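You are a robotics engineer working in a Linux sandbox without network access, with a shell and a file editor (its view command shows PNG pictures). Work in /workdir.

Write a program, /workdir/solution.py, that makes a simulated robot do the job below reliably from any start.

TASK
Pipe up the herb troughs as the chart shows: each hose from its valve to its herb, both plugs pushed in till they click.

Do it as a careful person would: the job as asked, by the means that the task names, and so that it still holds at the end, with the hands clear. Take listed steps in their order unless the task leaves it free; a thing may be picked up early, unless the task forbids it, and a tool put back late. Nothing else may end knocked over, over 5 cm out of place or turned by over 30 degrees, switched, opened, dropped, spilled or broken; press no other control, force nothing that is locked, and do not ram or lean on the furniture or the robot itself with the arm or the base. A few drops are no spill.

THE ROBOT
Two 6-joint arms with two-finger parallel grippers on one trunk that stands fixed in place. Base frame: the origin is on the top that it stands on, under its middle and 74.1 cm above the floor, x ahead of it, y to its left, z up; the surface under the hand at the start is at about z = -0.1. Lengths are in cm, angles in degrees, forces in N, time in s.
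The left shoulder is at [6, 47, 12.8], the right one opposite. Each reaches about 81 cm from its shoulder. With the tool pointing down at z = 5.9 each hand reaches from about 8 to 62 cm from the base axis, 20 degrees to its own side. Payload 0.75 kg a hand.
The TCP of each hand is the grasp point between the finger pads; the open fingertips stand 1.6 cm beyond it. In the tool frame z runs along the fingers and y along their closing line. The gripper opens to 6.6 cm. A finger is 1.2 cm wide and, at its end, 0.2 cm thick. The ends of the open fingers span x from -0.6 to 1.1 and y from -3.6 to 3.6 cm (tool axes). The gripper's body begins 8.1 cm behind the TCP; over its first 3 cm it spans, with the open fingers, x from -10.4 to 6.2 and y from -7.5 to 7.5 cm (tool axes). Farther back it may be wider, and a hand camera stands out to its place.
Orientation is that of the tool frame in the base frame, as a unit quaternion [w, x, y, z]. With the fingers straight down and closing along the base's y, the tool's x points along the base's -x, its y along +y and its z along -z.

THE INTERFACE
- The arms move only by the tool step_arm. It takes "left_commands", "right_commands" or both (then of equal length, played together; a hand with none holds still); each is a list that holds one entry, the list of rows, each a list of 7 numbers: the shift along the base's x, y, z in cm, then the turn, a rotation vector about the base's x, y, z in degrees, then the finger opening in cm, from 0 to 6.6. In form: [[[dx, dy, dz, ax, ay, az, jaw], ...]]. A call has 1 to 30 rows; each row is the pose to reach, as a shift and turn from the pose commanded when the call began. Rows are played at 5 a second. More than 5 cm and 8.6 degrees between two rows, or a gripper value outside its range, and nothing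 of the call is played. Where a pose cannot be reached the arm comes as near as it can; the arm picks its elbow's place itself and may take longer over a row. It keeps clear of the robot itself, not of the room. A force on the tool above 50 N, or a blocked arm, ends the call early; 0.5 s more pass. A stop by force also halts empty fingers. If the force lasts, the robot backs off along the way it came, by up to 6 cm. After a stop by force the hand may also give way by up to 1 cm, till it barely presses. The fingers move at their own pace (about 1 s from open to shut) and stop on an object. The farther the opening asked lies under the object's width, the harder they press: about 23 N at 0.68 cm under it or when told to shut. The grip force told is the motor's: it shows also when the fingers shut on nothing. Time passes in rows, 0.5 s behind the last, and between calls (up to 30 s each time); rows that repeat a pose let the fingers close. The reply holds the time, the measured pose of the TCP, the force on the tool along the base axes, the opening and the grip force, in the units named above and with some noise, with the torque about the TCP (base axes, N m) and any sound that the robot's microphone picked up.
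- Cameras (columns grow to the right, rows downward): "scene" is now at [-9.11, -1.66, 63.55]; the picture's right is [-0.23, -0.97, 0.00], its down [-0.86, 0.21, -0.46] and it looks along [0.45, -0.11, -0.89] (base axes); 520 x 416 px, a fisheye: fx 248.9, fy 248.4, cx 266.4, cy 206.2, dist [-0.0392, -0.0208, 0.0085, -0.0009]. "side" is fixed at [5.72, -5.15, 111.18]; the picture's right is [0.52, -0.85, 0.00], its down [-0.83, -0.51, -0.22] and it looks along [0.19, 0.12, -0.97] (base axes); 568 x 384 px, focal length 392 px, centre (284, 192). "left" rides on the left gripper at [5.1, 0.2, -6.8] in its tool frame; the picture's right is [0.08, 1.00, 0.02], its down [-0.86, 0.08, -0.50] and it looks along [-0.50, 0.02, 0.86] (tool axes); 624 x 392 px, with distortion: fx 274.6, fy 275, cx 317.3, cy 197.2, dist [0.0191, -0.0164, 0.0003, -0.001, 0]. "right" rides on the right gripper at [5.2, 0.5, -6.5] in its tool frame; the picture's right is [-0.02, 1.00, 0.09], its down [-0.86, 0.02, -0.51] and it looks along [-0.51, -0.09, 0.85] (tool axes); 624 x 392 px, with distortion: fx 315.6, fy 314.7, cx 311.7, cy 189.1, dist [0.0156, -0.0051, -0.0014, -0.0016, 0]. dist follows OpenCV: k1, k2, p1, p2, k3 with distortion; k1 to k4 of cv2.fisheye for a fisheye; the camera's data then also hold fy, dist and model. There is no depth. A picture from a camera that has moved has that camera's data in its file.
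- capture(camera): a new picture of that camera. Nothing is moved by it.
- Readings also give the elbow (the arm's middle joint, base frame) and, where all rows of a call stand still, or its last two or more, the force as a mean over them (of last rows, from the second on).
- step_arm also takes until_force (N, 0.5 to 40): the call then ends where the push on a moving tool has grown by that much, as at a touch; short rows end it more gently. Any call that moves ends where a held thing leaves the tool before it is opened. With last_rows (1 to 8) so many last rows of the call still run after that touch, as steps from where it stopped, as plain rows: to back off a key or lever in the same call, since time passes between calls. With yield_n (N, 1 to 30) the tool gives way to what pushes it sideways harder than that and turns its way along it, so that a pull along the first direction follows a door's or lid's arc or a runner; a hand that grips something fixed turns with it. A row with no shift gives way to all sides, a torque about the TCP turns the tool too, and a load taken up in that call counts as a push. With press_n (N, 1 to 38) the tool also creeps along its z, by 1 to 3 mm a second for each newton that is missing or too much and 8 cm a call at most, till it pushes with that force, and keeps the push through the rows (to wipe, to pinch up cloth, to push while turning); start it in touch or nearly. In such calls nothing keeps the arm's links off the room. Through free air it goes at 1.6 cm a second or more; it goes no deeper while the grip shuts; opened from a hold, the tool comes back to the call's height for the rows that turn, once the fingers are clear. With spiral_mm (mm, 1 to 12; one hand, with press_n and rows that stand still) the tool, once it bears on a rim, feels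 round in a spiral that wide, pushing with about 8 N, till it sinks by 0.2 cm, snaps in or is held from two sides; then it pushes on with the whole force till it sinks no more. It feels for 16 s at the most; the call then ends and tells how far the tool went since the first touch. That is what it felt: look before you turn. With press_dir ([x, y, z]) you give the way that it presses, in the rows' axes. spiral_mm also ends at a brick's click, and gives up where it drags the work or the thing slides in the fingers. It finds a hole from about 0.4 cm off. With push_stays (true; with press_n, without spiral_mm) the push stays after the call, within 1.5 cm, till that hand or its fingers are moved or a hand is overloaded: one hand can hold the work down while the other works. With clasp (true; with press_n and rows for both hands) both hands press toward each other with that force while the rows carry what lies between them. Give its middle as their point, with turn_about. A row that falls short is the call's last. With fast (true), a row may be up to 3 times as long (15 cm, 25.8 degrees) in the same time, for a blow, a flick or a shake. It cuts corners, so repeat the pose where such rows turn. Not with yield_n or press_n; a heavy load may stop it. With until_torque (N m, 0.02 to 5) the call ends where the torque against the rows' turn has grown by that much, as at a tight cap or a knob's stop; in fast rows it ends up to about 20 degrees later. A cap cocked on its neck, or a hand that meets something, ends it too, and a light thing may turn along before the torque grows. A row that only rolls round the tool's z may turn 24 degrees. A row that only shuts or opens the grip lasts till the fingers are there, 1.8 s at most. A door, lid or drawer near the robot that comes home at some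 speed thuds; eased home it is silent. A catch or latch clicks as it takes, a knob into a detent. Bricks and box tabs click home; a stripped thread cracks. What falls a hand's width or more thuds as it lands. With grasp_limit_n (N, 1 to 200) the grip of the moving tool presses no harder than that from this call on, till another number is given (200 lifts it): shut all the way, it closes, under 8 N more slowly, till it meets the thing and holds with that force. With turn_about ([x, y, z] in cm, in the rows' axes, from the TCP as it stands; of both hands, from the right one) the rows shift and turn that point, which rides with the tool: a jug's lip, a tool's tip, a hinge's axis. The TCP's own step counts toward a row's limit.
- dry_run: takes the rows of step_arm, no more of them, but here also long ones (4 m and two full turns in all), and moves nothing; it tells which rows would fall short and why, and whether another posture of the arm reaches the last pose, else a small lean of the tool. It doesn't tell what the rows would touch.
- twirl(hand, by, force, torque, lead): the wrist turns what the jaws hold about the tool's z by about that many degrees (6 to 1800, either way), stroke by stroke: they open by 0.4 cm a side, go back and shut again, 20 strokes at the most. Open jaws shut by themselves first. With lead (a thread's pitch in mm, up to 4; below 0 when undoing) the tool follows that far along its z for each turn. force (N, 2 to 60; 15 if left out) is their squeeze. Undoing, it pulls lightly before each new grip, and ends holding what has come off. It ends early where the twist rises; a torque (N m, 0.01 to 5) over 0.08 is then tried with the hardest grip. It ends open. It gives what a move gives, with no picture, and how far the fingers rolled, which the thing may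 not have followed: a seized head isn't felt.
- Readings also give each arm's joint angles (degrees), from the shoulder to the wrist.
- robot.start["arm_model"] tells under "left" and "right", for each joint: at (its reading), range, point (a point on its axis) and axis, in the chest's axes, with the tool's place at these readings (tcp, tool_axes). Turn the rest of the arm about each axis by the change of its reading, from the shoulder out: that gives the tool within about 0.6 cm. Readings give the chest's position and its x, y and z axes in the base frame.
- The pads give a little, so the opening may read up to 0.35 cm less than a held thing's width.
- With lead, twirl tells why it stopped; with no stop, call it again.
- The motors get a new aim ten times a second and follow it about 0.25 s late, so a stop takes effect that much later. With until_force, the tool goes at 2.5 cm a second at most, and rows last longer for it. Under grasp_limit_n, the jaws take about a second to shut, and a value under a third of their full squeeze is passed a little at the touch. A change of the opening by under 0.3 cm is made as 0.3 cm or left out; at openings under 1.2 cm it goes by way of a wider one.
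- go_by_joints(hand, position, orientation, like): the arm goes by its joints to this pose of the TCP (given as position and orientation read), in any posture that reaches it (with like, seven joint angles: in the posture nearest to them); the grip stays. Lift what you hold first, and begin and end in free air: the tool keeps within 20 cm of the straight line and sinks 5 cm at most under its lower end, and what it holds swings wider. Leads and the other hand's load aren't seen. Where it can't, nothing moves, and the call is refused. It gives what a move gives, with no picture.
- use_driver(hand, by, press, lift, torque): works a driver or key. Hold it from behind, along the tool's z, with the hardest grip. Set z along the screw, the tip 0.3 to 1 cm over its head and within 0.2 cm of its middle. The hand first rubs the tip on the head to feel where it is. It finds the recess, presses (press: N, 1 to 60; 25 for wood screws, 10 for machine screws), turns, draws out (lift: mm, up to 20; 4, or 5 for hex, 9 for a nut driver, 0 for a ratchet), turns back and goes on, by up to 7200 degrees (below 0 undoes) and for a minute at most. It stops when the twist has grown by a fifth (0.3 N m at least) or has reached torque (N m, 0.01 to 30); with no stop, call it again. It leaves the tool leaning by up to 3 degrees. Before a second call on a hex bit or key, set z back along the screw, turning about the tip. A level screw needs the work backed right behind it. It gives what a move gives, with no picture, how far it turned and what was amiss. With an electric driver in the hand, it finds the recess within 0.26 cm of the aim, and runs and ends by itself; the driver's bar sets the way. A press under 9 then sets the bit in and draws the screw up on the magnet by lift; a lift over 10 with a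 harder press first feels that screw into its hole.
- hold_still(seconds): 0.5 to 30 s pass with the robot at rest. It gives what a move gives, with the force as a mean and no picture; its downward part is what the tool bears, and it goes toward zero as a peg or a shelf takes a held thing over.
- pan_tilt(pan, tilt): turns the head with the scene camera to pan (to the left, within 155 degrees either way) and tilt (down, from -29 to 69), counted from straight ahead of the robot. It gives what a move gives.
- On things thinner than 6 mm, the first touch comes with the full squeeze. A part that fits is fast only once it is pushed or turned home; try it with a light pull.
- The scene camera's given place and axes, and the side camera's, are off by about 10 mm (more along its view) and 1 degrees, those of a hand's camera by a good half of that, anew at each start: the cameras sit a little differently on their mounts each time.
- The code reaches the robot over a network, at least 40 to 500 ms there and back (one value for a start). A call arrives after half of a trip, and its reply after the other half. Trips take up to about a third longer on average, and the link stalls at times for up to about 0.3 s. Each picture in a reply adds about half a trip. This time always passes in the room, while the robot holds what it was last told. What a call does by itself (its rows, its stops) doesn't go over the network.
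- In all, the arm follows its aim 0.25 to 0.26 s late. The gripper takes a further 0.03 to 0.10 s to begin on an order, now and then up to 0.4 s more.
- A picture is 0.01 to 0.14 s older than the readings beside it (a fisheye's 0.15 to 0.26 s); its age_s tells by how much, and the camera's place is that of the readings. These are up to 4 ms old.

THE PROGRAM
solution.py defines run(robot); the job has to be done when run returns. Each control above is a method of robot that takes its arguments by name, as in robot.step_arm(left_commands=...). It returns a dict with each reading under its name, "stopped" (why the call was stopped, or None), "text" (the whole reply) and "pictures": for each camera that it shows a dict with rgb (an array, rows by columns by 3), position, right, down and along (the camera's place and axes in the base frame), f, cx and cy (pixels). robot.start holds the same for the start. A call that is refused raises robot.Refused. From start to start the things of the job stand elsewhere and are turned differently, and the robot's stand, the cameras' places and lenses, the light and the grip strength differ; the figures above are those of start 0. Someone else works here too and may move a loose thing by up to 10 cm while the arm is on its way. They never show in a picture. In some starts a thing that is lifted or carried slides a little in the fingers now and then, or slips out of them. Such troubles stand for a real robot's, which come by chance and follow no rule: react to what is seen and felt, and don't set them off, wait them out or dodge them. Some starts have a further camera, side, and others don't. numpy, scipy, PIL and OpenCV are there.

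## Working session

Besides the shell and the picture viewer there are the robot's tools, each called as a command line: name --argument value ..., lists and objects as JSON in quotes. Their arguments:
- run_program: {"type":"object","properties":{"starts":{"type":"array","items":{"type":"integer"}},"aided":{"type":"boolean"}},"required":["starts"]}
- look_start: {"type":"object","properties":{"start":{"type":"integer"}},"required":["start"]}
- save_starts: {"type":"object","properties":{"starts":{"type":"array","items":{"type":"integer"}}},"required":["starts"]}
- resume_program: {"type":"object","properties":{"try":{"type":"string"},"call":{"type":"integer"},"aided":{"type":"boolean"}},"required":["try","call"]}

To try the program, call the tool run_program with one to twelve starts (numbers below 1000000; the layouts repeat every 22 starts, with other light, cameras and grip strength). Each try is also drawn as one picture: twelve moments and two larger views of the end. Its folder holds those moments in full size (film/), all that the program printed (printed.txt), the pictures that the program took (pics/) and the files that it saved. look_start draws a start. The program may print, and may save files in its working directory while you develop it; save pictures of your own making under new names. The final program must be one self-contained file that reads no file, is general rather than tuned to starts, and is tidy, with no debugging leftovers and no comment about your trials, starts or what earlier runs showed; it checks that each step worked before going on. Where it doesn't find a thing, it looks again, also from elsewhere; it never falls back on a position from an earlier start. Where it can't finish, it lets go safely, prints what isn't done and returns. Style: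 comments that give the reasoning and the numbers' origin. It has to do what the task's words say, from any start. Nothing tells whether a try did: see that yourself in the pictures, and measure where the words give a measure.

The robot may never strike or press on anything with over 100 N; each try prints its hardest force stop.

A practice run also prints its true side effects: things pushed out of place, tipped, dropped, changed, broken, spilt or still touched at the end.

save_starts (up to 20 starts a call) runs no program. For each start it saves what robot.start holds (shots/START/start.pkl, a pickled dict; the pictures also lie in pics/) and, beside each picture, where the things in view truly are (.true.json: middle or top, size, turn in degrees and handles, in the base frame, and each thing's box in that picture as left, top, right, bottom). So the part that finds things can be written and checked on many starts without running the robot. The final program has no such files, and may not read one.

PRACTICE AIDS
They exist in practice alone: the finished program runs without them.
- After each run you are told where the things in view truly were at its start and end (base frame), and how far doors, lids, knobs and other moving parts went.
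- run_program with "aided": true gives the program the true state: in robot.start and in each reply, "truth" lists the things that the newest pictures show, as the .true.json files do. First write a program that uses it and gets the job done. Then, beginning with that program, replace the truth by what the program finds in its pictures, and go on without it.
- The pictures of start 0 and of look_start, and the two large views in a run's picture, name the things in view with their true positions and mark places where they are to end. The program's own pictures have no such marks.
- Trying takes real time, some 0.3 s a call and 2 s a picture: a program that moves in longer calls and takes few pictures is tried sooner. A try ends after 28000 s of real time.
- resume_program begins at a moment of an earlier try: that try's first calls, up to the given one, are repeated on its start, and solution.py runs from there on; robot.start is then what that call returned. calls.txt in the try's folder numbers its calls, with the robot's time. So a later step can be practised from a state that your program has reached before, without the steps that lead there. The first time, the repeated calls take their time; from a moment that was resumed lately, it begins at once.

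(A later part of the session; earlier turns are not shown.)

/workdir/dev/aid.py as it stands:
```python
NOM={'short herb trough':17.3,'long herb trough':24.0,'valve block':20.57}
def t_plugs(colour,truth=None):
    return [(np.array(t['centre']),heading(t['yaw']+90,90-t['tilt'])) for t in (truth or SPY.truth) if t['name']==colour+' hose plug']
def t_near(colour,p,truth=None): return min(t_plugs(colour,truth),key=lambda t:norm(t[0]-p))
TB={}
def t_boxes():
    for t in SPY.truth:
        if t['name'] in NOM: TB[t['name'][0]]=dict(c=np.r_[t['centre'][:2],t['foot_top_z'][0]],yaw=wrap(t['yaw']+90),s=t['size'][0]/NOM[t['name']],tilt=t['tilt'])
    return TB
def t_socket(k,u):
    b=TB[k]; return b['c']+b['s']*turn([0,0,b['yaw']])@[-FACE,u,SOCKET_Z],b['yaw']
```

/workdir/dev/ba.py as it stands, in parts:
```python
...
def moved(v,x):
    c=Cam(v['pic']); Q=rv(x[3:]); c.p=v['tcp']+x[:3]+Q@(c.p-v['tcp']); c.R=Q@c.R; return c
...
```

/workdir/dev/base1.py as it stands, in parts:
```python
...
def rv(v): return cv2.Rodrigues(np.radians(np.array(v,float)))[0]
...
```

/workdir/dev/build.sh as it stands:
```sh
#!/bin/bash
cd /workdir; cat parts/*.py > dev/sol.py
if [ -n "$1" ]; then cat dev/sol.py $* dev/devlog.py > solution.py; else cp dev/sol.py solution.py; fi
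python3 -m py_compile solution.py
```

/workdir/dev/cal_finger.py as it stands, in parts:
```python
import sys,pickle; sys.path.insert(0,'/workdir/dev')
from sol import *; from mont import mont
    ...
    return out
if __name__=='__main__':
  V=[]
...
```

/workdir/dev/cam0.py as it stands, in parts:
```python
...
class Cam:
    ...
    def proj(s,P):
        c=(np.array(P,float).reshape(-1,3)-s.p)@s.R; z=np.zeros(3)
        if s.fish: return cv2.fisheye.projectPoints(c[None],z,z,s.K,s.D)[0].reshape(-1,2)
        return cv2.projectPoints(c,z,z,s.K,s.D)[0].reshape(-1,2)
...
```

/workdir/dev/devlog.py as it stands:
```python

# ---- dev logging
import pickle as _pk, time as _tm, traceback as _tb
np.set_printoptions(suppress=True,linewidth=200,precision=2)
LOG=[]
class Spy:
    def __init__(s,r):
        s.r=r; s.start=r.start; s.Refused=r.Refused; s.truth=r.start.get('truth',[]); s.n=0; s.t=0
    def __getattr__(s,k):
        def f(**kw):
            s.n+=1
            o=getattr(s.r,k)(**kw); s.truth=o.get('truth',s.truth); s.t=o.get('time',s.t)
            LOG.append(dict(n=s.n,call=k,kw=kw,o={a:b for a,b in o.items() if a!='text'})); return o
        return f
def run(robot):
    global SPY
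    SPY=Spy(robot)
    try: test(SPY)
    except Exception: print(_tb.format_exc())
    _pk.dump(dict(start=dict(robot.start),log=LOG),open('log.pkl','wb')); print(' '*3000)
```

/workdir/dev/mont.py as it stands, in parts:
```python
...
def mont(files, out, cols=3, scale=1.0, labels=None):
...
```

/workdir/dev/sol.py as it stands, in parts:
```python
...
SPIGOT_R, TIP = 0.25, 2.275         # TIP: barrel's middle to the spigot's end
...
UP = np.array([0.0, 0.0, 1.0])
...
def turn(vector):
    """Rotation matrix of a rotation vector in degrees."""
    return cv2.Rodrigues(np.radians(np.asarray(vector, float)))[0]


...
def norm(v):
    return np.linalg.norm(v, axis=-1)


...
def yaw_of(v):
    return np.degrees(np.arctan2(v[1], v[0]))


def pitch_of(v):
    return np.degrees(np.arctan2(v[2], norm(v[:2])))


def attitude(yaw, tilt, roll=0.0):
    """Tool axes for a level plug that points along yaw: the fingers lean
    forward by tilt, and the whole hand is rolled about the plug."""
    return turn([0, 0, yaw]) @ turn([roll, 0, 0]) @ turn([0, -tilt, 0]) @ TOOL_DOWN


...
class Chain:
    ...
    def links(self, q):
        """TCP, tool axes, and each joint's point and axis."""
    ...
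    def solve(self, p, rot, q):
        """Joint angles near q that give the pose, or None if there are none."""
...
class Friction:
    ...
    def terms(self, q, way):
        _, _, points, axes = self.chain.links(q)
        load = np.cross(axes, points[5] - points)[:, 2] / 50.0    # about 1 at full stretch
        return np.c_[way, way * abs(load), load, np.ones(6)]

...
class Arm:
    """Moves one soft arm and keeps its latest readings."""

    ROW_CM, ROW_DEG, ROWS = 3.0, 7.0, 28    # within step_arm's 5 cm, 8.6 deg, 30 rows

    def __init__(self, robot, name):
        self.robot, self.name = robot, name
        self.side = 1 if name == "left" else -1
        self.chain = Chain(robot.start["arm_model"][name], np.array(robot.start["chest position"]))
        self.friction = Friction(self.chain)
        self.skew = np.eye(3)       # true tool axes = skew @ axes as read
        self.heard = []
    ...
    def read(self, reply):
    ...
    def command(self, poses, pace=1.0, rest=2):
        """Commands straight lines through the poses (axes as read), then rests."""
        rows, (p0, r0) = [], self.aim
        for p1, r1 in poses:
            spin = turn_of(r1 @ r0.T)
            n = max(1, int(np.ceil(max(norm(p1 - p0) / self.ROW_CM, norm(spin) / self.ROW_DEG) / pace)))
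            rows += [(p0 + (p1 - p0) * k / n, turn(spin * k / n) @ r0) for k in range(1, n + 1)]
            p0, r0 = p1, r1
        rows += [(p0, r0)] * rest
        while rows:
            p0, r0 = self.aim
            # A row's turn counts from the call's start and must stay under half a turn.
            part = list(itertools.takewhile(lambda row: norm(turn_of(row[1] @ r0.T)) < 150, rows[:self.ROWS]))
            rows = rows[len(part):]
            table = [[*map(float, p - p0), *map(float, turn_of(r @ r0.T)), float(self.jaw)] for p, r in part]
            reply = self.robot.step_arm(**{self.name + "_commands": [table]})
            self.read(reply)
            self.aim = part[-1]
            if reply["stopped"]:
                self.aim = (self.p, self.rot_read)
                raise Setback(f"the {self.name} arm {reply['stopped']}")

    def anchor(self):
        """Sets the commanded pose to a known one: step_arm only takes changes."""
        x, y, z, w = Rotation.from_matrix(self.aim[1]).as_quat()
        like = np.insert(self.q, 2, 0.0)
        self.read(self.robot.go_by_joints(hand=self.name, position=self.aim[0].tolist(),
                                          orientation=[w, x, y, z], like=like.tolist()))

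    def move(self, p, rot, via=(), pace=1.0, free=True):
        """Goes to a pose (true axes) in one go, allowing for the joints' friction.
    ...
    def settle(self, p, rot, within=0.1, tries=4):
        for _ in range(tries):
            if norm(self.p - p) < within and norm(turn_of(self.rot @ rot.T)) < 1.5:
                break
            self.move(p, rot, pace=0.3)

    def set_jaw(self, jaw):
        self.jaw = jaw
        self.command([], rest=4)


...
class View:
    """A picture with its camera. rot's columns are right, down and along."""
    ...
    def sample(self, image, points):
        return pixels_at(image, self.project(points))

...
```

```bash
cd /workdir && cat > dev/t_ins.py <<'E'
def test(robot):
    arms=[Arm(robot,'left'),Arm(robot,'right')]
    for A in arms:
        A.move([32,A.side*38,28],attitude(0,10)); A.anchor()
    robot.pan_tilt(pan=0,tilt=52)
    def cap(A): robot.capture(camera=A.name); t_boxes()
    def job(A,colour,near,k,u,off,mode,tilt=25):
        print(colour,k,u,mode)
        robot.capture(camera='scene'); c,d=t_near(colour,np.array(near)); R=attitude(yaw_of(d),tilt)
        p=c-R[:,2]*1.0; A.jaw=3.2
        A.move(p+UP*4,R,via=[(p+UP*16,R)]); A.settle(p+UP*3,R); cap(A)
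        A.move(p+UP*1.2,R,pace=.3);A.move(p+UP*.1,R,pace=.3,free=False); A.set_jaw(0)
        A.move(p+UP*4,R); cap(A)
        if k not in TB:
            A.move(p+UP*14,R); A.move([38,{'v':0,'l':-29,'s':24}[k],14],attitude(0,25)); cap(A)
        S,yaw=t_socket(k,u); Q=turn([0,0,yaw]); S=S+Q@[0,*off]
        def state():
            c,d=t_near(colour,A.p); S1,y1=t_socket(k,u); return c,d,(c+d*TIP*TB[k]['s']-S1)@turn([0,0,y1])
        R=attitude(yaw,tilt); A.move(S-Q[:,0]*8+UP,R)
        for dist in (4,3,2,1.2,.6):
            cap(A); c,d,e=state()
            if dist==4: R=turn([0,0,yaw-yaw_of(d)])@A.rot
            tip=(c+d*TIP*TB[k]['s']-A.p)@A.rot
            p=S-Q[:,0]*dist-R@tip; A.move(p,R,pace=.3)
        F0=A.force
        def show(step):
            cap(A); c,d,e=state()
            print(f'{step:.1f} went',(A.p-p)@Q,'tip',e,round(yaw_of(d)-yaw),round(pitch_of(d)),'F',((A.force-F0)@Q).round(1),A.heard,(t_socket(k,u)[0]-S)@Q)
        if mode=='slow':
            for step in np.arange(.3,5,.3):
                A.move(p+Q[:,0]*step,R,pace=.3,free=False); show(step)
                if A.heard: break
        if mode=='wait':
            for step in (.6,1.2,1.6,1.8):
                A.move(p+Q[:,0]*step,R,pace=.1,free=False); show(step)
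                if step>1:
                  for i in range(2): A.command([],rest=20); show(step)
                if A.heard: break
        if mode in('brisk','wait'):
            if mode=='brisk':
              for step in (.6,1.2,1.5): A.move(p+Q[:,0]*step,R,pace=.1,free=False); show(step)
            for j in (.8,1.2,1.6,2.0):
                if A.heard: break
                p0,r0=A.aim; b=A.p; A.command([(p0+Q[:,0]*j,r0),(p0,r0)]); show(j)
                A.command([(p0+Q[:,0]*((A.p-b)@Q[:,0]),r0)])
        A.heard=[]; A.move(A.p,A.rot,free=False); A.set_jaw(3); A.move(A.p+UP*4-Q[:,0]*2,R); cap(A); print('end',state()[2],A.heard)
        A.move([32,A.side*38,28],attitude(0,10),via=[(A.p+UP*12-Q[:,0]*3,R)])
    job(arms[1],'orange',[30,-20,0],'v',-7.62,(0,0.05),'brisk')
    job(arms[0],'blue',[39,14,0],'v',0,(0,0.05),'slow')
    job(arms[0],'red',[20,0,0],'v',7.62,(0,0.05),'wait')
    job(arms[0],'yellow',[36,5,0],'v',3.81,(0,0.05),'brisk')
E
dev/build.sh dev/aid.py dev/t_ins.py
```

```text
(no output)
```

run_program --starts '[2,24,46]' --aided true

```text
start 2: the program ran to its end; ended at 106 s after 107 calls; force stops 0; side effects: drip blue hose b is still touched; picture: runs/011_start2/film.png
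truly, at the start (base frame, cm): drip hose with red plugs middle [14.9, 21.9, -0.2]; red hose plug middle [26.4, 28.2, 0.0], turned -84.0 degrees; red hose plug middle [26.8, 14.7, 0.1], turned -109.0 degrees; drip hose with blue plugs middle [26.5, 14.4, -0.3]; blue hose plug middle [36.8, 18.5, 0.0], turned -91.0 degrees; blue hose plug middle [39.1, 14.4, 0.0], turned -69.0 degrees; drip hose with yellow plugs middle [23.3, 3.3, -0.3]; yellow hose plug middle [35.9, 5.2, 0.0], turned -107.0 degrees; yellow hose plug middle [33.4, -4.7, 0.0], turned -105.0 degrees; drip hose with white plugs middle [27.6, -24.9, -0.2]; white hose plug middle [32.6, -12.3, 0.0], turned -49.0 degrees; white hose plug middle [42.9, -26.9, 0.0], turned -71.0 degrees; drip hose with orange plugs middle [25.5, -38.7, -0.3]; orange hose plug middle [32.3, -25.9, 0.0], turned -54.0 degrees; orange hose plug middle [39.4, -41.0, 0.0], turned -71.0 degrees; long herb trough middle [51.7, -29.0, 6.0], turned -101.0 degrees
truly, at the end (base frame, cm): drip hose with red plugs middle [17.8, 18.0, -0.3]; red hose plug middle [27.0, 28.6, 0.0], turned -70.0 degrees; red hose plug middle [30.9, 9.6, 0.1], turned -109.0 degrees; drip hose with blue plugs middle [34.9, 6.4, 1.0]; blue hose plug middle [38.1, 21.7, 0.0], turned -45.0 degrees; blue hose plug middle [50.8, -0.3, 3.9], turned -85.0 degrees; drip hose with yellow plugs middle [23.4, 3.3, -0.3]; yellow hose plug middle [36.2, 5.1, 0.0], turned -105.0 degrees; drip hose with white plugs middle [25.8, -25.7, -0.1]; white hose plug middle [31.8, -15.6, 0.0], turned -55.0 degrees; white hose plug middle [38.9, -22.1, 0.2], turned -46.0 degrees; drip hose with orange plugs middle [35.1, -13.7, 1.0]; orange hose plug middle [52.0, -8.0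, 3.8], turned -83.0 degrees; orange hose plug middle [34.8, -29.8, 0.0], turned -147.0 degrees; valve block middle [57.1, 0.6, 4.1], turned -81.0 degrees; short herb trough middle [53.7, 23.7, 5.7], turned -82.0 degrees

start 24: the program ran to its end; ended at 111 s after 104 calls; force stops 0; side effects: drip blue hose b is still touched; picture: runs/011_start24/film.png
truly, at the start (base frame, cm): drip hose with red plugs middle [15.0, 21.9, -0.2]; red hose plug middle [26.4, 28.2, 0.0], turned -84.0 degrees; red hose plug middle [27.1, 15.8, 0.1], turned -100.0 degrees; drip hose with blue plugs middle [26.5, 14.4, -0.3]; blue hose plug middle [36.8, 18.5, 0.0], turned -91.0 degrees; blue hose plug middle [39.1, 14.4, 0.0], turned -69.0 degrees; drip hose with yellow plugs middle [23.2, 3.3, -0.3]; yellow hose plug middle [35.9, 5.2, 0.0], turned -107.0 degrees; yellow hose plug middle [33.4, -4.7, 0.0], turned -105.0 degrees; drip hose with white plugs middle [27.8, -24.6, -0.2]; white hose plug middle [33.0, -11.9, 0.0], turned -48.0 degrees; white hose plug middle [42.9, -26.9, 0.0], turned -71.0 degrees; drip hose with orange plugs middle [25.5, -38.7, -0.3]; orange hose plug middle [32.2, -25.9, 0.0], turned -54.0 degrees; orange hose plug middle [39.4, -41.0, 0.0], turned -71.0 degrees; long herb trough middle [51.7, -29.0, 6.0], turned -101.0 degrees
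truly, at the end (base frame, cm): drip hose with red plugs middle [18.1, 18.4, -0.3]; red hose plug middle [27.3, 28.9, 0.0], turned -71.0 degrees; red hose plug middle [31.3, 10.3, 0.1], turned -108.0 degrees; drip hose with blue plugs middle [34.8, 6.5, 1.1]; blue hose plug middle [36.8, 22.8, 0.0], turned -37.0 degrees; blue hose plug middle [50.8, -0.2, 3.9], turned -85.0 degrees; drip hose with yellow plugs middle [23.2, 3.3, -0.3]; yellow hose plug middle [35.9, 5.2, 0.0], turned -106.0 degrees; yellow hose plug middle [33.4, -4.7, 0.0], turned -105.0 degrees; drip hose with white plugs middle [26.3, -25.8, 0.0]; white hose plug middle [32.4, -15.6, 0.0], turned -53.0 degrees; white hose plug middle [38.5, -21.2, 0.2], turned -39.0 degrees; drip hose with orange plugs middle [35.0, -13.1, 0.7]; orange hose plug middle [52.1, -7.9, 3.8], turned -84.0 degrees; orange hose plug middle [34.7, -28.8, 0.0], turned -145.0 degrees; valve block middle [57.2, 0.7, 4.1], turned -80.0 degrees

start 46: the program ran to its end; ended at 108 s after 96 calls; force stops 0; side effects: drip blue hose b is still touched; picture: runs/011_start46/film.png
truly, at the start (base frame, cm): drip hose with red plugs middle [14.9, 21.9, -0.2]; red hose plug middle [26.4, 28.2, 0.0], turned -84.0 degrees; red hose plug middle [26.7, 14.5, 0.1], turned -111.0 degrees; drip hose with blue plugs middle [26.4, 14.4, -0.3]; blue hose plug middle [36.7, 18.5, 0.0], turned -90.0 degrees; blue hose plug middle [39.1, 14.4, 0.0], turned -69.0 degrees; drip hose with yellow plugs middle [23.2, 3.3, -0.3]; yellow hose plug middle [35.9, 5.2, 0.0], turned -107.0 degrees; yellow hose plug middle [33.4, -4.7, 0.0], turned -104.0 degrees; drip hose with white plugs middle [27.4, -25.1, -0.2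]; white hose plug middle [32.3, -12.8, 0.0], turned -51.0 degrees; white hose plug middle [42.9, -26.9, 0.0], turned -71.0 degrees; drip hose with orange plugs middle [25.5, -38.7, -0.3]; orange hose plug middle [32.3, -25.9, 0.0], turned -54.0 degrees; orange hose plug middle [39.3, -41.0, 0.0], turned -71.0 degrees; valve block middle [53.9, 0.4, 4.1], turned -90.0 degrees
truly, at the end (base frame, cm): drip hose with red plugs middle [17.0, 18.1, -0.3]; red hose plug middle [26.6, 28.3, 0.0], turned -73.0 degrees; red hose plug middle [29.9, 9.2, 0.2], turned -111.0 degrees; drip hose with blue plugs middle [33.9, 5.8, 0.1]; blue hose plug middle [38.0, 19.9, 0.0], turned -54.0 degrees; blue hose plug middle [49.4, -0.2, 3.2], turned -87.0 degrees; drip hose with yellow plugs middle [23.2, 3.3, -0.3]; yellow hose plug middle [35.9, 5.2, 0.0], turned -107.0 degrees; yellow hose plug middle [33.4, -4.7, 0.0], turned -105.0 degrees; drip hose with white plugs middle [25.2, -24.8, -0.1]; white hose plug middle [31.6, -14.2, 0.0], turned -56.0 degrees; white hose plug middle [39.2, -23.8, 0.2], turned -59.0 degrees; drip hose with orange plugs middle [34.2, -14.5, 0.8]; orange hose plug middle [50.4, -7.8, 3.8], turned -84.0 degrees; orange hose plug middle [35.4, -31.0, 0.0], turned -146.0 degrees; valve block middle [56.0, 0.7, 4.1], turned -82.0 degrees
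```

```bash
cd /workdir && for s in 2 24 46; do sed 's/ \+$//; s/  */ /g' runs/011_start$s/printed.txt | grep -v '^0.[36]'; done
```

```text
orange v -7.62 brisk
1.2 went [ 0.58 0.11 -0. ] tip [0.01 0.1 0.13] -1 0 F [-9.1 -5.1 2.6] [] [ 0. 0. -0.05]
1.5 went [ 1.1 0.06 -0.03] tip [ 0.17 -0.02 -0.01] -1 -1 F [-3.6 1.2 3.8] [] [ 0.34 0.02 -0.05]
0.8 went [ 1.58 0.06 -0.08] tip [ 0.33 0.01 -0.05] -2 -2 F [ 7.9 13.6 10.3] [] [ 0.67 -0.06 -0.05]
1.2 went [ 2.2 0.09 -0.12] tip [ 0.49 -0.03 -0.09] -2 -3 F [11.5 16.7 8.7] [] [ 1.11 0.06 -0.05]
1.6 went [ 2.88 0.24 -0.19] tip [ 0.55 0.01 -0.23] 0 -4 F [13.1 17.8 8.7] [] [ 1.65 0.19 -0.05]
2.0 went [ 3.68 0.33 -0.28] tip [ 0.6 -0.05 -0.27] 2 -5 F [17.3 22.2 6.7] [] [ 2.29 0.42 -0.05]
end [ 0.6 -0.05 -0.23] []
blue v 0 slow
0.9 went [ 0.62 -0.09 -0.07] tip [ 0.07 -0.1 0.09] 0 -1 F [-2.8 1.6 0.2] [] [ 0. 0. -0.05]
1.2 went [ 0.62 -0.1 -0.07] tip [ 0.07 -0.1 0.09] 0 -1 F [-5.6 4. 1.5] [] [ 0. 0. -0.05]
1.5 went [ 0.62 -0.14 -0.06] tip [ 0.06 -0.2 0.09] 0 -1 F [-11.6 8.9 3.8] [] [ 0. 0. -0.05]
1.8 went [ 0.97 -0.37 -0.08] tip [-0.04 -0.1 0.09] 0 -1 F [-9.2 5.6 2.1] [] [ 0.38 -0.32 -0.05]
2.1 went [ 1.03 -0.45 -0.08] tip [ 0.06 -0.03 0.09] 0 -1 F [-12.9 9. 3.5] [] [ 0.38 -0.4 -0.05]
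2.4 went [ 1.18 -0.58 -0.09] tip [ 0.06 -0.03 -0.01] 0 -1 F [-13.3 8.1 3. ] [] [ 0.57 -0.51 -0.05]
2.7 went [ 1.62 -0.56 -0.17] tip [ 0.35 -0.07 -0.05] 0 -2 F [-8.2 2.3 2.4] [] [ 0.67 -0.52 -0.05]
3.0 went [ 1.72 -0.61 -0.15] tip [ 0.45 -0.08 -0.05] 0 -2 F [-8.2 -0.3 4.2] [] [ 0.67 -0.52 -0.05]
3.3 went [ 1.95 -0.72 -0.15] tip [ 0.45 -0.01 -0.05] 0 -2 F [-11.6 5.3 1.7] [] [ 0.87 -0.72 -0.05]
3.6 went [ 1.99 -0.74 -0.15] tip [ 0.55 -0.02 -0.05] 0 -2 F [-13.2 6.1 2.5] [] [ 0.87 -0.72 -0.05]
3.9 went [ 2.29 -0.84 -0.16] tip [ 0.55 0.05 -0.05] 0 -2 F [-11.8 3.7 1.9] [] [ 1.16 -0.93 -0.05]
4.2 went [ 2.48 -0.97 -0.18] tip [ 0.54 -0.05 -0.05] 0 -2 F [-8.8 -2.4 3.2] [] [ 1.36 -0.95 -0.05]
4.5 went [ 2.72 -1.08 -0.16] tip [ 0.64 -0.06 -0.05] 0 -2 F [-8.8 -2.8 3.1] [] [ 1.55 -1.06 -0.05]
Traceback (most recent call last):
 File "solution.py", line 481, in run
 try: test(SPY)
 ~~~~^^^^^
 File "solution.py", line 461, in test
 job(arms[0],'blue',[39,14,0],'v',0,(0,0.05),'slow')
 ~~~^^^^^^^^^^^^^^^^^^^^^^^^^^^^^^^^^^^^^^^^^^^^^^^^
 File "solution.py", line 443, in job
 A.move(p+Q[:,0]*step,R,pace=.3,free=False); show(step)
 ~~~~~~^^^^^^^^^^^^^^^^^^^^^^^^^^^^^^^^^^^^
 File "solution.py", line 231, in move
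 raise Setback(f"a pose is out of the {self.name} arm's reach")
<run_path>.Setback: a pose is out of the left arm's reach


orange v -7.62 brisk
1.2 went [ 0.64 0.09 -0.14] tip [ 0. 0. -0.15] -1 -2 F [-6.4 -4.5 0.2] [] [ 0. 0. -0.05]
1.5 went [ 1. 0.02 -0.14] tip [ 0.4 -0.1 -0.05] -1 -2 F [-6.4 -3.4 1.4] [] [ 0. 0. -0.05]
0.8 went [ 1.5 0.07 -0.18] tip [ 0.46 -0.03 -0.23] -1 -4 F [ 8.7 12.1 6.4] [] [ 0.44 0.02 -0.05]
1.2 went [ 2.23 0.09 -0.31] tip [ 0.47 -0.13 -0.45] -2 -7 F [14.3 17.8 6.5] [] [ 1.11 0.06 -0.05]
1.6 went [ 3.03 0.19 -0.38] tip [ 0.53 -0.09 -0.45] 0 -7 F [18.8 22. 4.6] [] [ 1.75 0.19 -0.05]
2.0 went [ 3.85 0.28 -0.44] tip [ 0.45 -0.02 -0.45] 1 -7 F [19.1 21.5 4.2] [] [ 2.43 0.25 -0.05]
end [ 0.36 -0.01 -0.31] []
blue v 0 slow
0.9 went [ 0.58 -0.09 -0.04] tip [-0.04 -0.06 -0.01] 0 -1 F [-3.6 2.9 0. ] [] [ 0. 0. -0.05]
1.2 went [ 0.58 -0.11 -0.03] tip [-0.04 -0.06 -0.01] 0 -1 F [-7. 5.6 0.9] [] [ 0. 0. -0.05]
1.5 went [ 0.81 -0.22 -0.06] tip [ 0.06 -0.07 -0.01] 0 -1 F [-7.3 5.4 1.8] [] [ 0.19 -0.12 -0.05]
1.8 went [ 0.85 -0.25 -0.05] tip [ 0.06 0.01 -0.01] 0 -1 F [-10.1 6.7 2.2] [] [ 0.19 -0.2 -0.05]
2.1 went [ 1.3 -0.29 -0.03] tip [ 0.46 -0.04 -0.01] 0 -1 F [-8.2 5.4 1.3] [] [ 0.29 -0.21 -0.05]
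2.4 went [ 1.4 -0.29 -0.02] tip [ 0.56 -0.05 -0.01] 0 -1 F [-10.4 6. 2.3] [] [ 0.29 -0.21 -0.05]
2.7 went [ 1.53 -0.38 -0.03] tip [ 0.46 -0.04 -0.01] 0 -1 F [-10.6 6.4 2. ] [] [ 0.48 -0.33 -0.05]
3.0 went [ 1.8 -0.53 -0.04] tip [ 0.55 0.02 -0.01] 0 -1 F [-9.3 3.3 1.9] [] [ 0.67 -0.54 -0.05]
3.3 went [ 2.14 -0.64 -0.02] tip [ 0.54 -0.05 -0.01] -1 -1 F [-8.5 2.1 1.5] [] [ 1.07 -0.66 -0.05]
3.6 went [ 2.19 -0.7 -0.03] tip [ 0.54 -0.01 -0.01] 0 -1 F [-10.1 2.3 2.2] [] [ 1.07 -0.66 -0.05]
3.9 went [ 2.57 -0.81 -0.06] tip [ 0.52 -0.07 -0.01] -1 -1 F [-6.7 -2.6 2.4] [] [ 1.47 -0.78 -0.05]
4.2 went [ 2.66 -0.84 -0.05] tip [ 0.54 0.02 -0.01] -1 -1 F [-6.4 -5.1 3.5] [] [ 1.56 -0.89 -0.05]
Traceback (most recent call last):
 File "solution.py", line 481, in run
 try: test(SPY)
 ~~~~^^^^^
 File "solution.py", line 461, in test
 job(arms[0],'blue',[39,14,0],'v',0,(0,0.05),'slow')
 ~~~^^^^^^^^^^^^^^^^^^^^^^^^^^^^^^^^^^^^^^^^^^^^^^^^
 File "solution.py", line 443, in job
 A.move(p+Q[:,0]*step,R,pace=.3,free=False); show(step)
 ~~~~~~^^^^^^^^^^^^^^^^^^^^^^^^^^^^^^^^^^^^
 File "solution.py", line 231, in move
 raise Setback(f"a pose is out of the {self.name} arm's reach")
<run_path>.Setback: a pose is out of the left arm's reach


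orange v -7.62 brisk
1.2 went [0.63 0.1 0.01] tip [0.01 0. 0.03] -1 0 F [-10. -6.5 3.2] [] [ 0. 0. -0.05]
1.5 went [0.67 0.13 0.03] tip [0.01 0.1 0.03] -1 0 F [-10.5 -3.9 7.1] [] [ 0. 0. -0.05]
0.8 went [ 1.17 0.11 -0.08] tip [ 0.07 0.04 -0.19] -2 -3 F [ 4.6 12.2 10. ] [] [ 0.44 0.02 -0.05]
1.2 went [ 2. 0.07 -0.27] tip [ 0.26 -0.02 -0.67] -2 -10 F [ 9.3 15.2 8.4] [] [ 1.01 -0.04 -0.05]
1.6 went [ 2.87 0.13 -0.47] tip [ 0.29 -0.01 -0.89] -1 -13 F [12.8 17.5 8. ] [] [ 1.55 0.09 -0.05]
2.0 went [ 3.93 0.15 -0.62] tip [ 0.31 -0.04 -0.89] 0 -13 F [17.4 21.2 5. ] [] [ 2.33 0.15 -0.05]
end [ 0.25 -0.02 -0.31] []
blue v 0 slow
0.9 went [ 0.56 -0.06 -0.11] tip [-0.04 -0.02 -0.01] 1 -1 F [-1.1 -0.6 1.2] [] [ 0. 0. -0.05]
1.2 went [ 0.58 -0.1 -0.11] tip [-0.04 -0.02 -0.01] 1 -1 F [-7.5 6.1 3.1] [] [ 0. 0. -0.05]
1.5 went [ 0.59 -0.16 -0.04] tip [-0.05 -0.08 0.13] 2 0 F [-11.6 9.4 3.6] [] [ 0. 0. -0.05]
1.8 went [ 0.64 -0.35 -0.5 ] tip [ 0. -0.11 -0.63] 4 -9 F [-12.4 7.6 3. ] [] [ 0. 0. -0.05]
2.1 went [ 0.78 -0.37 -0.47] tip [ 0.01 -0.05 -0.57] 3 -10 F [ 4.8 -22.3 0.8] [] [ 0.09 -0.11 -0.05]
2.4 went [ 0.84 -0.38 -0.72] tip [ 0.08 -0.15 -0.93] 1 -14 F [-9.7 0.7 2.6] [] [ 0.09 -0.11 -0.05]
2.7 went [ 0.98 -0.44 -0.82] tip [ 0.03 -0.2 -1.15] 0 -17 F [-11.6 3.9 1.1] [] [ 0.19 -0.2 -0.05]
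3.0 went [ 1.32 -0.56 -0.95] tip [ 0.09 -0.29 -1.36] -2 -20 F [-12.9 6. -0.2] [] [ 0.38 -0.32 -0.05]
3.3 went [ 1.53 -0.6 -1.02] tip [ 0.18 -0.16 -1.5 ] -3 -21 F [-12.9 4.1 0.4] [] [ 0.47 -0.51 -0.05]
Traceback (most recent call last):
 File "solution.py", line 481, in run
 try: test(SPY)
 ~~~~^^^^^
 File "solution.py", line 461, in test
 job(arms[0],'blue',[39,14,0],'v',0,(0,0.05),'slow')
 ~~~^^^^^^^^^^^^^^^^^^^^^^^^^^^^^^^^^^^^^^^^^^^^^^^^
 File "solution.py", line 443, in job
 A.move(p+Q[:,0]*step,R,pace=.3,free=False); show(step)
 ~~~~~~^^^^^^^^^^^^^^^^^^^^^^^^^^^^^^^^^^^^
 File "solution.py", line 231, in move
 raise Setback(f"a pose is out of the {self.name} arm's reach")
<run_path>.Setback: a pose is out of the left arm's reach
```

```bash
cd /workdir
python3 - <<'E'
import sys; sys.path.insert(0,'dev')
from ba import *
V,TR,m=pickle.load(open('dev/ba.pkl','rb'))
C=[]
for i,v in enumerate(V):
    if len(v['m'])<3: continue
    tr=TR[v['s']]; t=tr['T']['valve block']; c=moved(v,v['x']); o=np.array(t['centre']); R=rv([0,0,t['yaw']+90]); l=(c.p-o)@R
    uv=c.proj(o[None])[0]
    if 60<uv[0]<560 and 30<uv[1]<200 and (o-c.p)@c.R[:,2]>0: C.append((l[0]/np.linalg.norm(l),i,uv,l))
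C.sort(key=lambda c:-c[0]); ims=[]
for k,i,uv,l in C[:8]:
    print(i,V[i]['s'],l.round()); ims.append(cv2.getRectSubPix(V[i]['pic']['rgb'][...,::-1].copy(),(260,170),tuple(uv)))
ims=[(255*(i/255)**.6).astype(np.uint8) for i in ims]
mont(ims,'view/a.png',4,1.55)
E
```

```text
132 13 [-16.  21.  18.]
44 4 [-24.  30.  18.]
136 13 [-25.  26.  13.]
33 2 [-29. -25.  19.]
22 2 [-30.  24.  19.]
155 17 [-24. -20.  13.]
55 4 [-29. -22.  19.]
66 6 [-30.  22.  18.]
```

View /workdir/view/a.png

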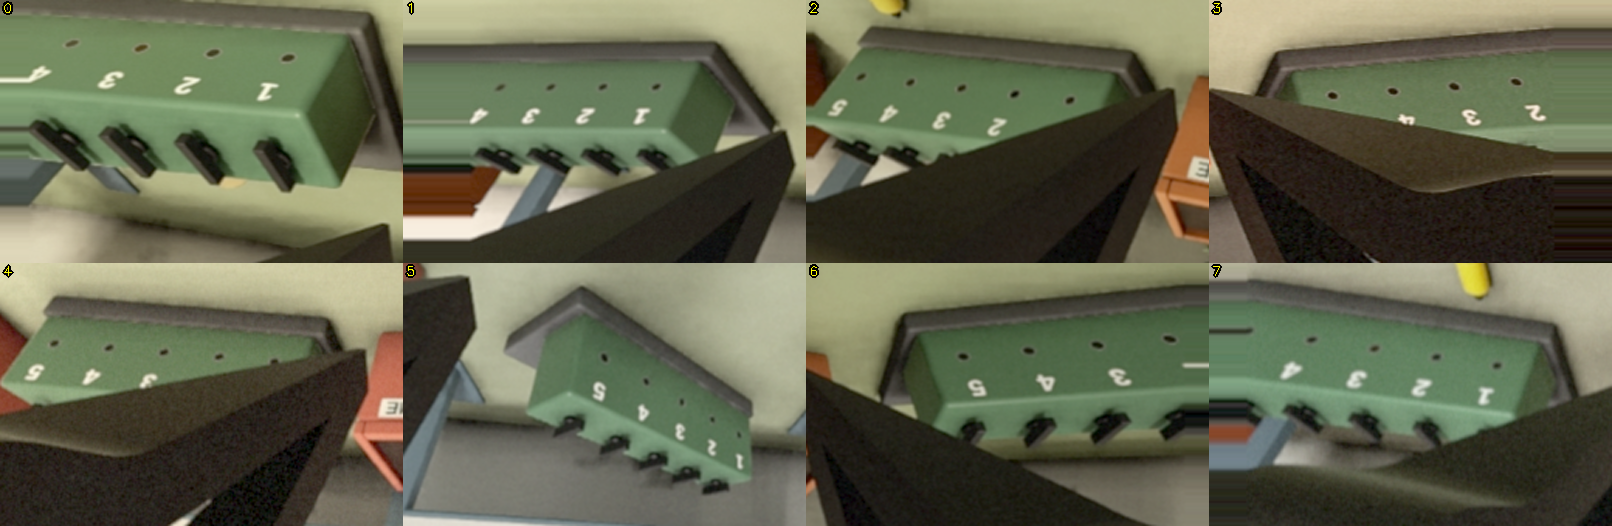

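```bash
cd /workdir && python3 - <<'E'
import sys; sys.path.insert(0,'dev')
from ba import *
V,TR,m=pickle.load(open('dev/ba.pkl','rb'))
def rect(v,f,ar,br,k=40):
    tr=TR[v['s']]; t=tr['T']['valve block']; c=moved(v,v['x']); o=np.r_[t['centre'][:2],tr['z']]; R=rv([0,0,t['yaw']+90])
    A,B=np.meshgrid(np.arange(ar[0],ar[1],1/k),np.arange(br[1],br[0],-1/k)); P=o+tr['s']*f(A,B).reshape(-1,3)@R.T
    uv=c.proj(P).reshape(A.shape+(2,)).astype(np.float32); im=cv2.remap(v['pic']['rgb'][...,::-1].copy(),uv,None,cv2.INTER_CUBIC); im=(255*(im/255)**.6).astype(np.uint8)
    for a in range(ar[0],ar[1]):
        for b in range(br[0],br[1]+1): cv2.circle(im,((a-ar[0])*k,(br[1]-b)*k),3 if a==0 or b==8 or b==-8 else 1,(0,0,255),-1)
    return im
ims=[rect(V[132],lambda a,b:np.dstack([a,b,0*a+8]),(-6,5),(1,11)),rect(V[132],lambda a,b:np.dstack([a,0*a+7.62,b]),(-6,5),(0,11)),rect(V[132],lambda a,b:np.dstack([a,0*a+9.55,b]),(-6,5),(0,11)),rect(V[155],lambda a,b:np.dstack([a,0*a-9.55,b]),(-6,5),(0,11))]
mont(ims,'view/a.png',4,.9)
E
```

```text
(no output)
```

View /workdir/view/a.png

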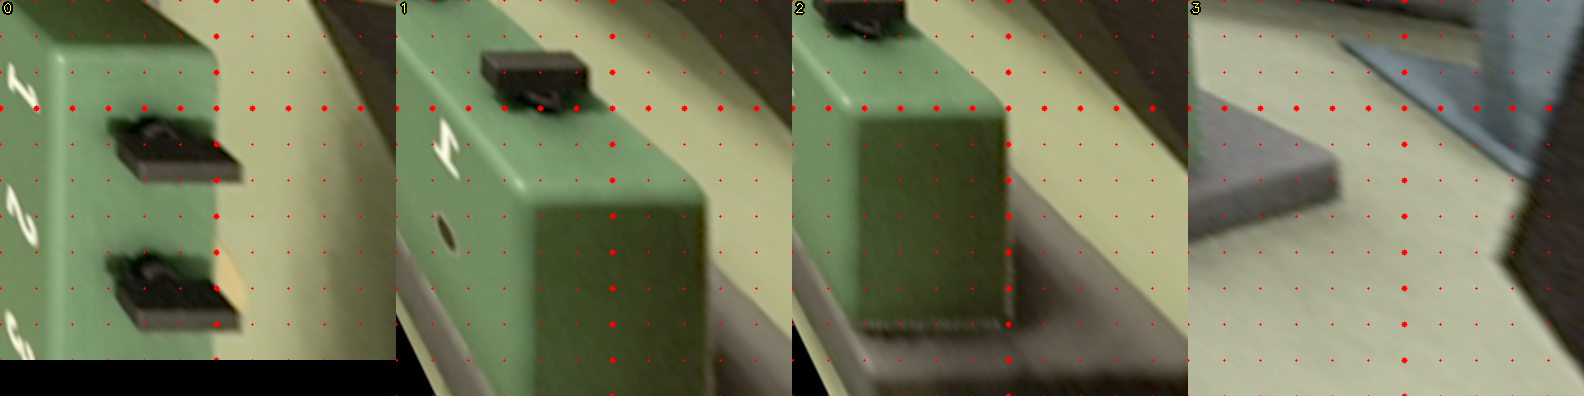

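```bash
cd /workdir
cat > dev/t_hand.py <<'E'
def test(robot):
    L,A=Arm(robot,'left'),Arm(robot,'right')
    L.move([32,38,28],attitude(0,10)); robot.pan_tilt(pan=0,tilt=35)
    for jaw in (6.6,0):
        A.jaw=jaw
        for yaw,tilt,roll in ((0,-20,0),(90,0,-20)):
            A.move([26,-6,24],attitude(yaw,tilt,roll)); A.command([],rest=3); robot.capture(camera='scene')
    A.move([32,-18,22],attitude(0,0))
    L.move([32,6,31],attitude(-90,65))
    for jaw in (0,3,6.6):
        A.jaw=jaw
        for yaw in (0,90):
            A.move([32,-18,18],attitude(yaw,0)); A.command([],rest=3); robot.capture(camera='left')
    print(robot.start['arm_model']['right'])
    q=A.q; t,R,P,X=A.chain.links(q); print((P-t)@R)
E
dev/build.sh dev/t_hand.py
```

```text
(no output)
```

run_program --starts '[2]'

```text
start 2: the program ran to its end; ended at 58 s after 34 calls; force stops 0; side effects: none; picture: runs/012_start2/film.png
truly, at the start (base frame, cm): drip hose with red plugs middle [14.9, 21.9, -0.2]; red hose plug middle [26.4, 28.2, 0.0], turned -84.0 degrees; red hose plug middle [26.8, 14.7, 0.1], turned -109.0 degrees; drip hose with blue plugs middle [26.5, 14.4, -0.3]; blue hose plug middle [36.8, 18.5, 0.0], turned -91.0 degrees; blue hose plug middle [39.1, 14.4, 0.0], turned -69.0 degrees; drip hose with yellow plugs middle [23.3, 3.3, -0.3]; yellow hose plug middle [35.9, 5.2, 0.0], turned -107.0 degrees; yellow hose plug middle [33.4, -4.7, 0.0], turned -105.0 degrees; drip hose with white plugs middle [27.6, -24.9, -0.2]; white hose plug middle [32.6, -12.3, 0.0], turned -49.0 degrees; white hose plug middle [42.9, -26.9, 0.0], turned -71.0 degrees; drip hose with orange plugs middle [25.5, -38.7, -0.3]; orange hose plug middle [32.3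, -25.9, 0.0], turned -54.0 degrees; orange hose plug middle [39.4, -41.0, 0.0], turned -71.0 degrees; long herb trough middle [51.7, -29.0, 6.0], turned -101.0 degrees
truly, at the end (base frame, cm): drip hose with red plugs middle [14.9, 21.9, -0.2]; red hose plug middle [26.4, 28.2, 0.0], turned -84.0 degrees; red hose plug middle [26.8, 14.7, 0.1], turned -109.0 degrees; drip hose with blue plugs middle [26.5, 14.4, -0.3]; blue hose plug middle [36.8, 18.5, 0.0], turned -91.0 degrees; blue hose plug middle [39.1, 14.4, 0.0], turned -69.0 degrees; drip hose with yellow plugs middle [23.3, 3.3, -0.3]; yellow hose plug middle [35.9, 5.2, 0.0], turned -107.0 degrees; yellow hose plug middle [33.4, -4.7, 0.0], turned -105.0 degrees; drip hose with white plugs middle [27.6, -24.9, -0.2]; white hose plug middle [32.6, -12.3, 0.0], turned -49.0 degrees; white hose plug middle [42.9, -26.9, 0.0], turned -71.0 degrees; drip hose with orange plugs middle [25.5, -38.7, -0.3]; orange hose plug middle [32.3, -25.9, 0.0], turned -54.0 degrees; orange hose plug middle [39.4, -41.0, 0.0], turned -71.0 degrees; long herb trough middle [51.7, -29.0, 6.0], turned -101.0 degrees
```

```bash
cd /workdir && sed 's/ \+$//' runs/012_start2/printed.txt; python3 - <<'E'
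import sys,pickle; sys.path.insert(0,'dev')
from sol import *; from mont import mont
L=pickle.load(open('runs/012_start2/log.pkl','rb'))['log']; ims=[]
for e in L:
    if e['call']!='capture': last=e['o']; continue
    v=View(e['o']['pictures'][e['kw']['camera']]); w,x,y,z=last['right_orientation']; R=Rotation.from_quat([x,y,z,w]).as_matrix(); p=np.array(last['right_position'])
    ax=0 if abs((v.p-p)@R[:,0])<abs((v.p-p)@R[:,1]) else 1; k=14
    A,B=np.meshgrid(np.arange(-14,14,1/k),np.arange(-28,4,1/k)); im=v.sample(v.rgb,p+A[...,None]*R[:,ax]+B[...,None]*R[:,2]); im=(255*(im[...,::-1]/255)**.5).astype(np.uint8).copy()
    for a in range(-14,14,2):
        for b in range(-28,4,2): cv2.circle(im,((a+14)*k,(b+28)*k),2 if a%10==0 and b%10==0 else 1,(0,0,255) if a%10 and b%10 else (0,255,0),-1)
    ims.append(im)
mont([ims[i] for i in (0,1,2,3,4,5,7,9)],'view/a.png',4,1)
E
```

```text
{'at': [49.88, 5.44, 0.0, 80.33, 0.17, 94.94, 49.73], 'range': [[-175.0, 175.0], [-104.0, 70.0], [0.0, 0.0], [2.0, 178.0], [-175.0, 175.0], [-105.0, 126.0], [-175.0, 175.0]], 'point': [[6.0, -47.0, -4.8], [6.0, -47.0, 0.0], [6.0, -47.0, 0.0], [11.65, -40.29, 29.3], [24.5, -25.04, 30.78], [30.93, -17.41, 31.52], [30.82, -17.49, 21.05]], 'axis': [[0.0, 0.0, 1.0], [-0.7647, 0.6443, 0.0], [0.0, 0.0, 0.0], [-0.7647, 0.6443, 0.0], [0.6426, 0.7626, 0.0738], [-0.7649, 0.6442, 0.0029], [-0.0102, -0.0076, -0.9999]], 'slides': [False, False, False, False, False, False, False], 'tcp': [30.73, -17.57, 11.55], 'tool_axes': [[-1.0, -0.002, 0.0095], [-0.0021, 1.0, -0.0076], [-0.0094, -0.0076, -0.9999]]}
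[[ 28.93  25.88  10.46]
 [ 28.94  25.97   5.66]
 [ 21.97  20.12 -23.54]
 [  7.32   6.71 -21.16]
 [ -0.01   0.   -19.97]
 [ -0.     0.01  -9.5 ]]
```

View /workdir/view/a.png

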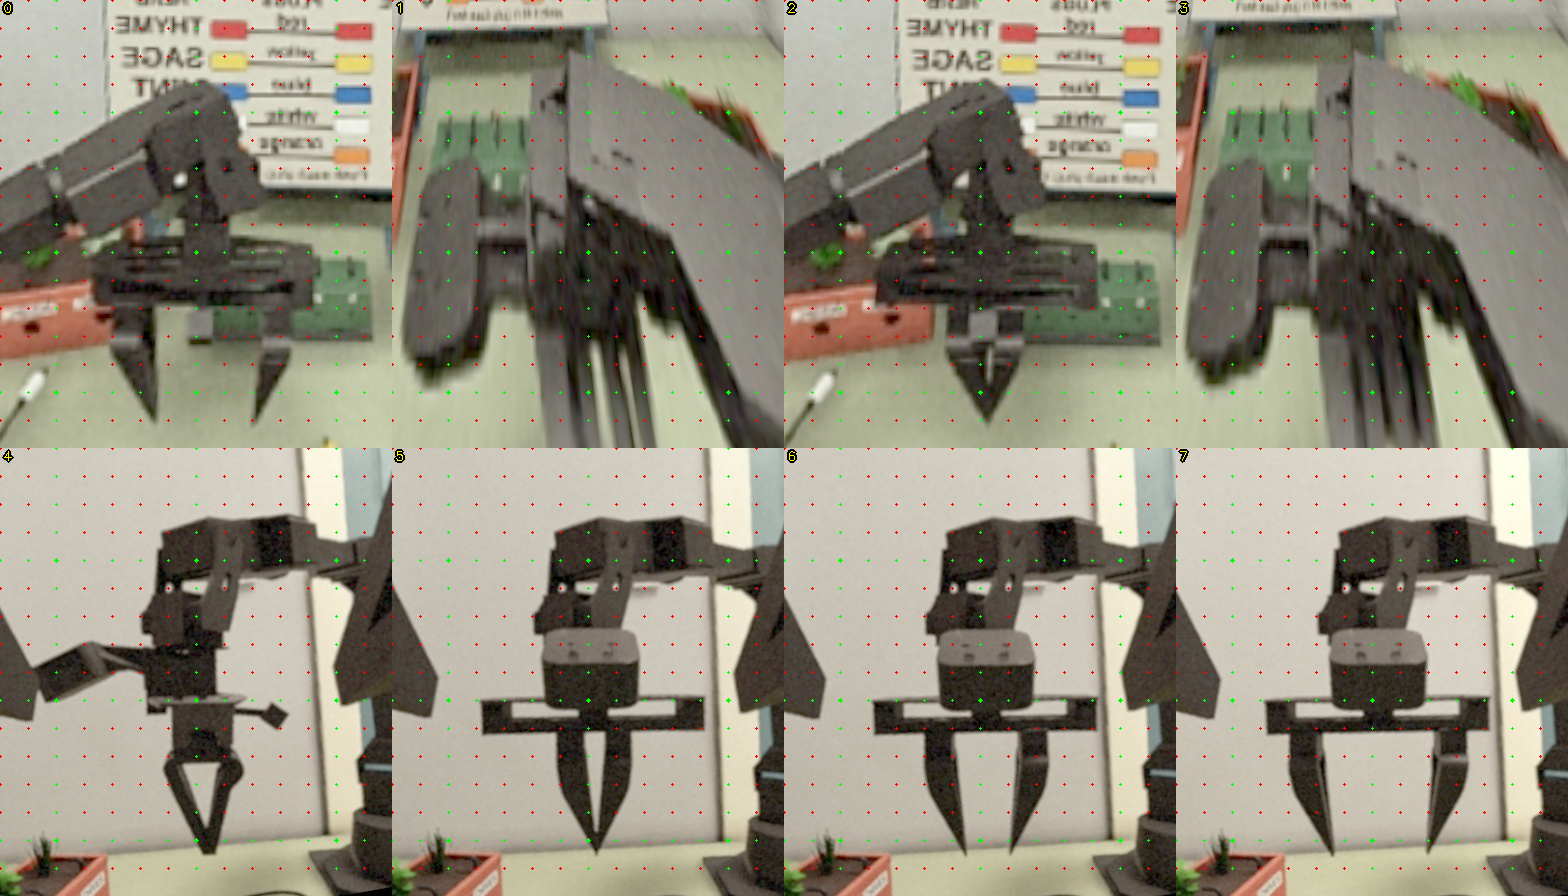

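```bash
cd /workdir
cat > dev/stiff.py <<'E'
import sys,pickle; sys.path.insert(0,'/workdir/dev')
from sol import *
np.set_printoptions(suppress=True,linewidth=200,precision=3)
def replay(f):
    D=pickle.load(open(f+'/log.pkl','rb'))
    class R: start=D['start']
    out={}
    for n in('left','right'):
        A=Arm(R,n); X=[]
        for e in D['log']:
            if e['call']=='step_arm' and n+'_commands' in e['kw']:
                r=np.array(e['kw'][n+'_commands'][0][-1]); A.aim=(A.aim[0]+r[:3],turn(r[3:6])@A.aim[1]); A.read(e['o'])
                qc=A.chain.solve(*A.aim,A.q); t,_,P,ax=A.chain.links(A.q)
                if qc is None: continue
                tau=np.cross(ax,t-P)@A.force/100+ax@np.array(e['o'][n+'_moment']); X.append(np.r_[qc-A.q,tau,A.friction.terms(A.q,np.ones(6))[:,2]])
        out[n]=np.array(X[1:])
    return out
if __name__=='__main__':
  for f in sys.argv[1:]:
    for n,X in replay(f).items():
        s=''
        for j in range(6):
            M=np.c_[X[:,j],X[:,12+j],np.ones(len(X))]; c=np.linalg.lstsq(M,X[:,6+j],rcond=1e-3)[0]; s+=f'{c.round(2)}±{(M@c-X[:,6+j]).std():.2f}/{X[:,6+j].std():.2f} '
        print(n[0],s.replace('  ',' '))
E
python3 dev/stiff.py runs/010_start2 runs/011_start24 runs/011_start46
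```

```text
l [-1.48 0.  -0.32]±0.56/0.81 [-0.93 -2.06 -2.08]±0.99/1.22 [-6.18 -2.95 -3.46]±1.37/3.40 [-0.9 -5.19 0.07]±0.35/0.54 [-2.46 16.54 2.14]±1.93/2.23 [-0.06 0.  0.01]±0.05/0.05 
r [-1.22 0.  -0.22]±0.55/0.66 [-0.75 -1.74 -1.61]±1.02/1.22 [ -4.85 -10.33 -6.01]±1.70/3.03 [-0.43 -6.13 0.03]±0.29/0.38 [-2.42 54.61 3.66]±1.53/2.03 [-0.05 0.  0.01]±0.05/0.05 
l [-1.95 0.  -0.86]±0.82/1.26 [ -1.26 -12.29 -12.66]±0.81/1.69 [ 0.19 -55.92 -30.3 ]±1.45/3.13 [ -1.  -67.73 -5.08]±0.22/0.46 [ -1.3 -145.73  0.47]±1.00/2.68 [-0.13 0.  -0.01]±0.05/0.06 
r [-0.02 0.  -0.02]±0.69/0.69 [ 0.53 -1.68 -1.09]±1.93/1.99 [-5.77 -0.66 -1.68]±2.03/3.66 [-0.28 -4.74 -0.11]±0.33/0.36 [-1.21 34.15 2.6 ]±2.11/2.22 [-0.07 0.  -0. ]±0.07/0.07 
l [-1.83 0.  -0.59]±1.11/1.54 [ -0.75 -12.66 -12.64]±1.20/2.02 [ -0.37 -50.2 -27.21]±1.44/3.28 [ -1.22 -46.84 -3.58]±0.27/0.59 [ -0.08 -146.8   0.64]±1.40/2.93 [-0.15 0.  0.01]±0.06/0.10 
r [-1.06 0.  0.09]±0.79/0.90 [ 0.1 -1.78 -1.77]±2.18/2.22 [-6.39 5.73 1.33]±2.26/4.08 [-0.34 -6.02 -0.01]±0.43/0.51 [-1.59 45.26 3.39]±2.38/2.68 [-0.02 0.  0.02]±0.07/0.07 
```

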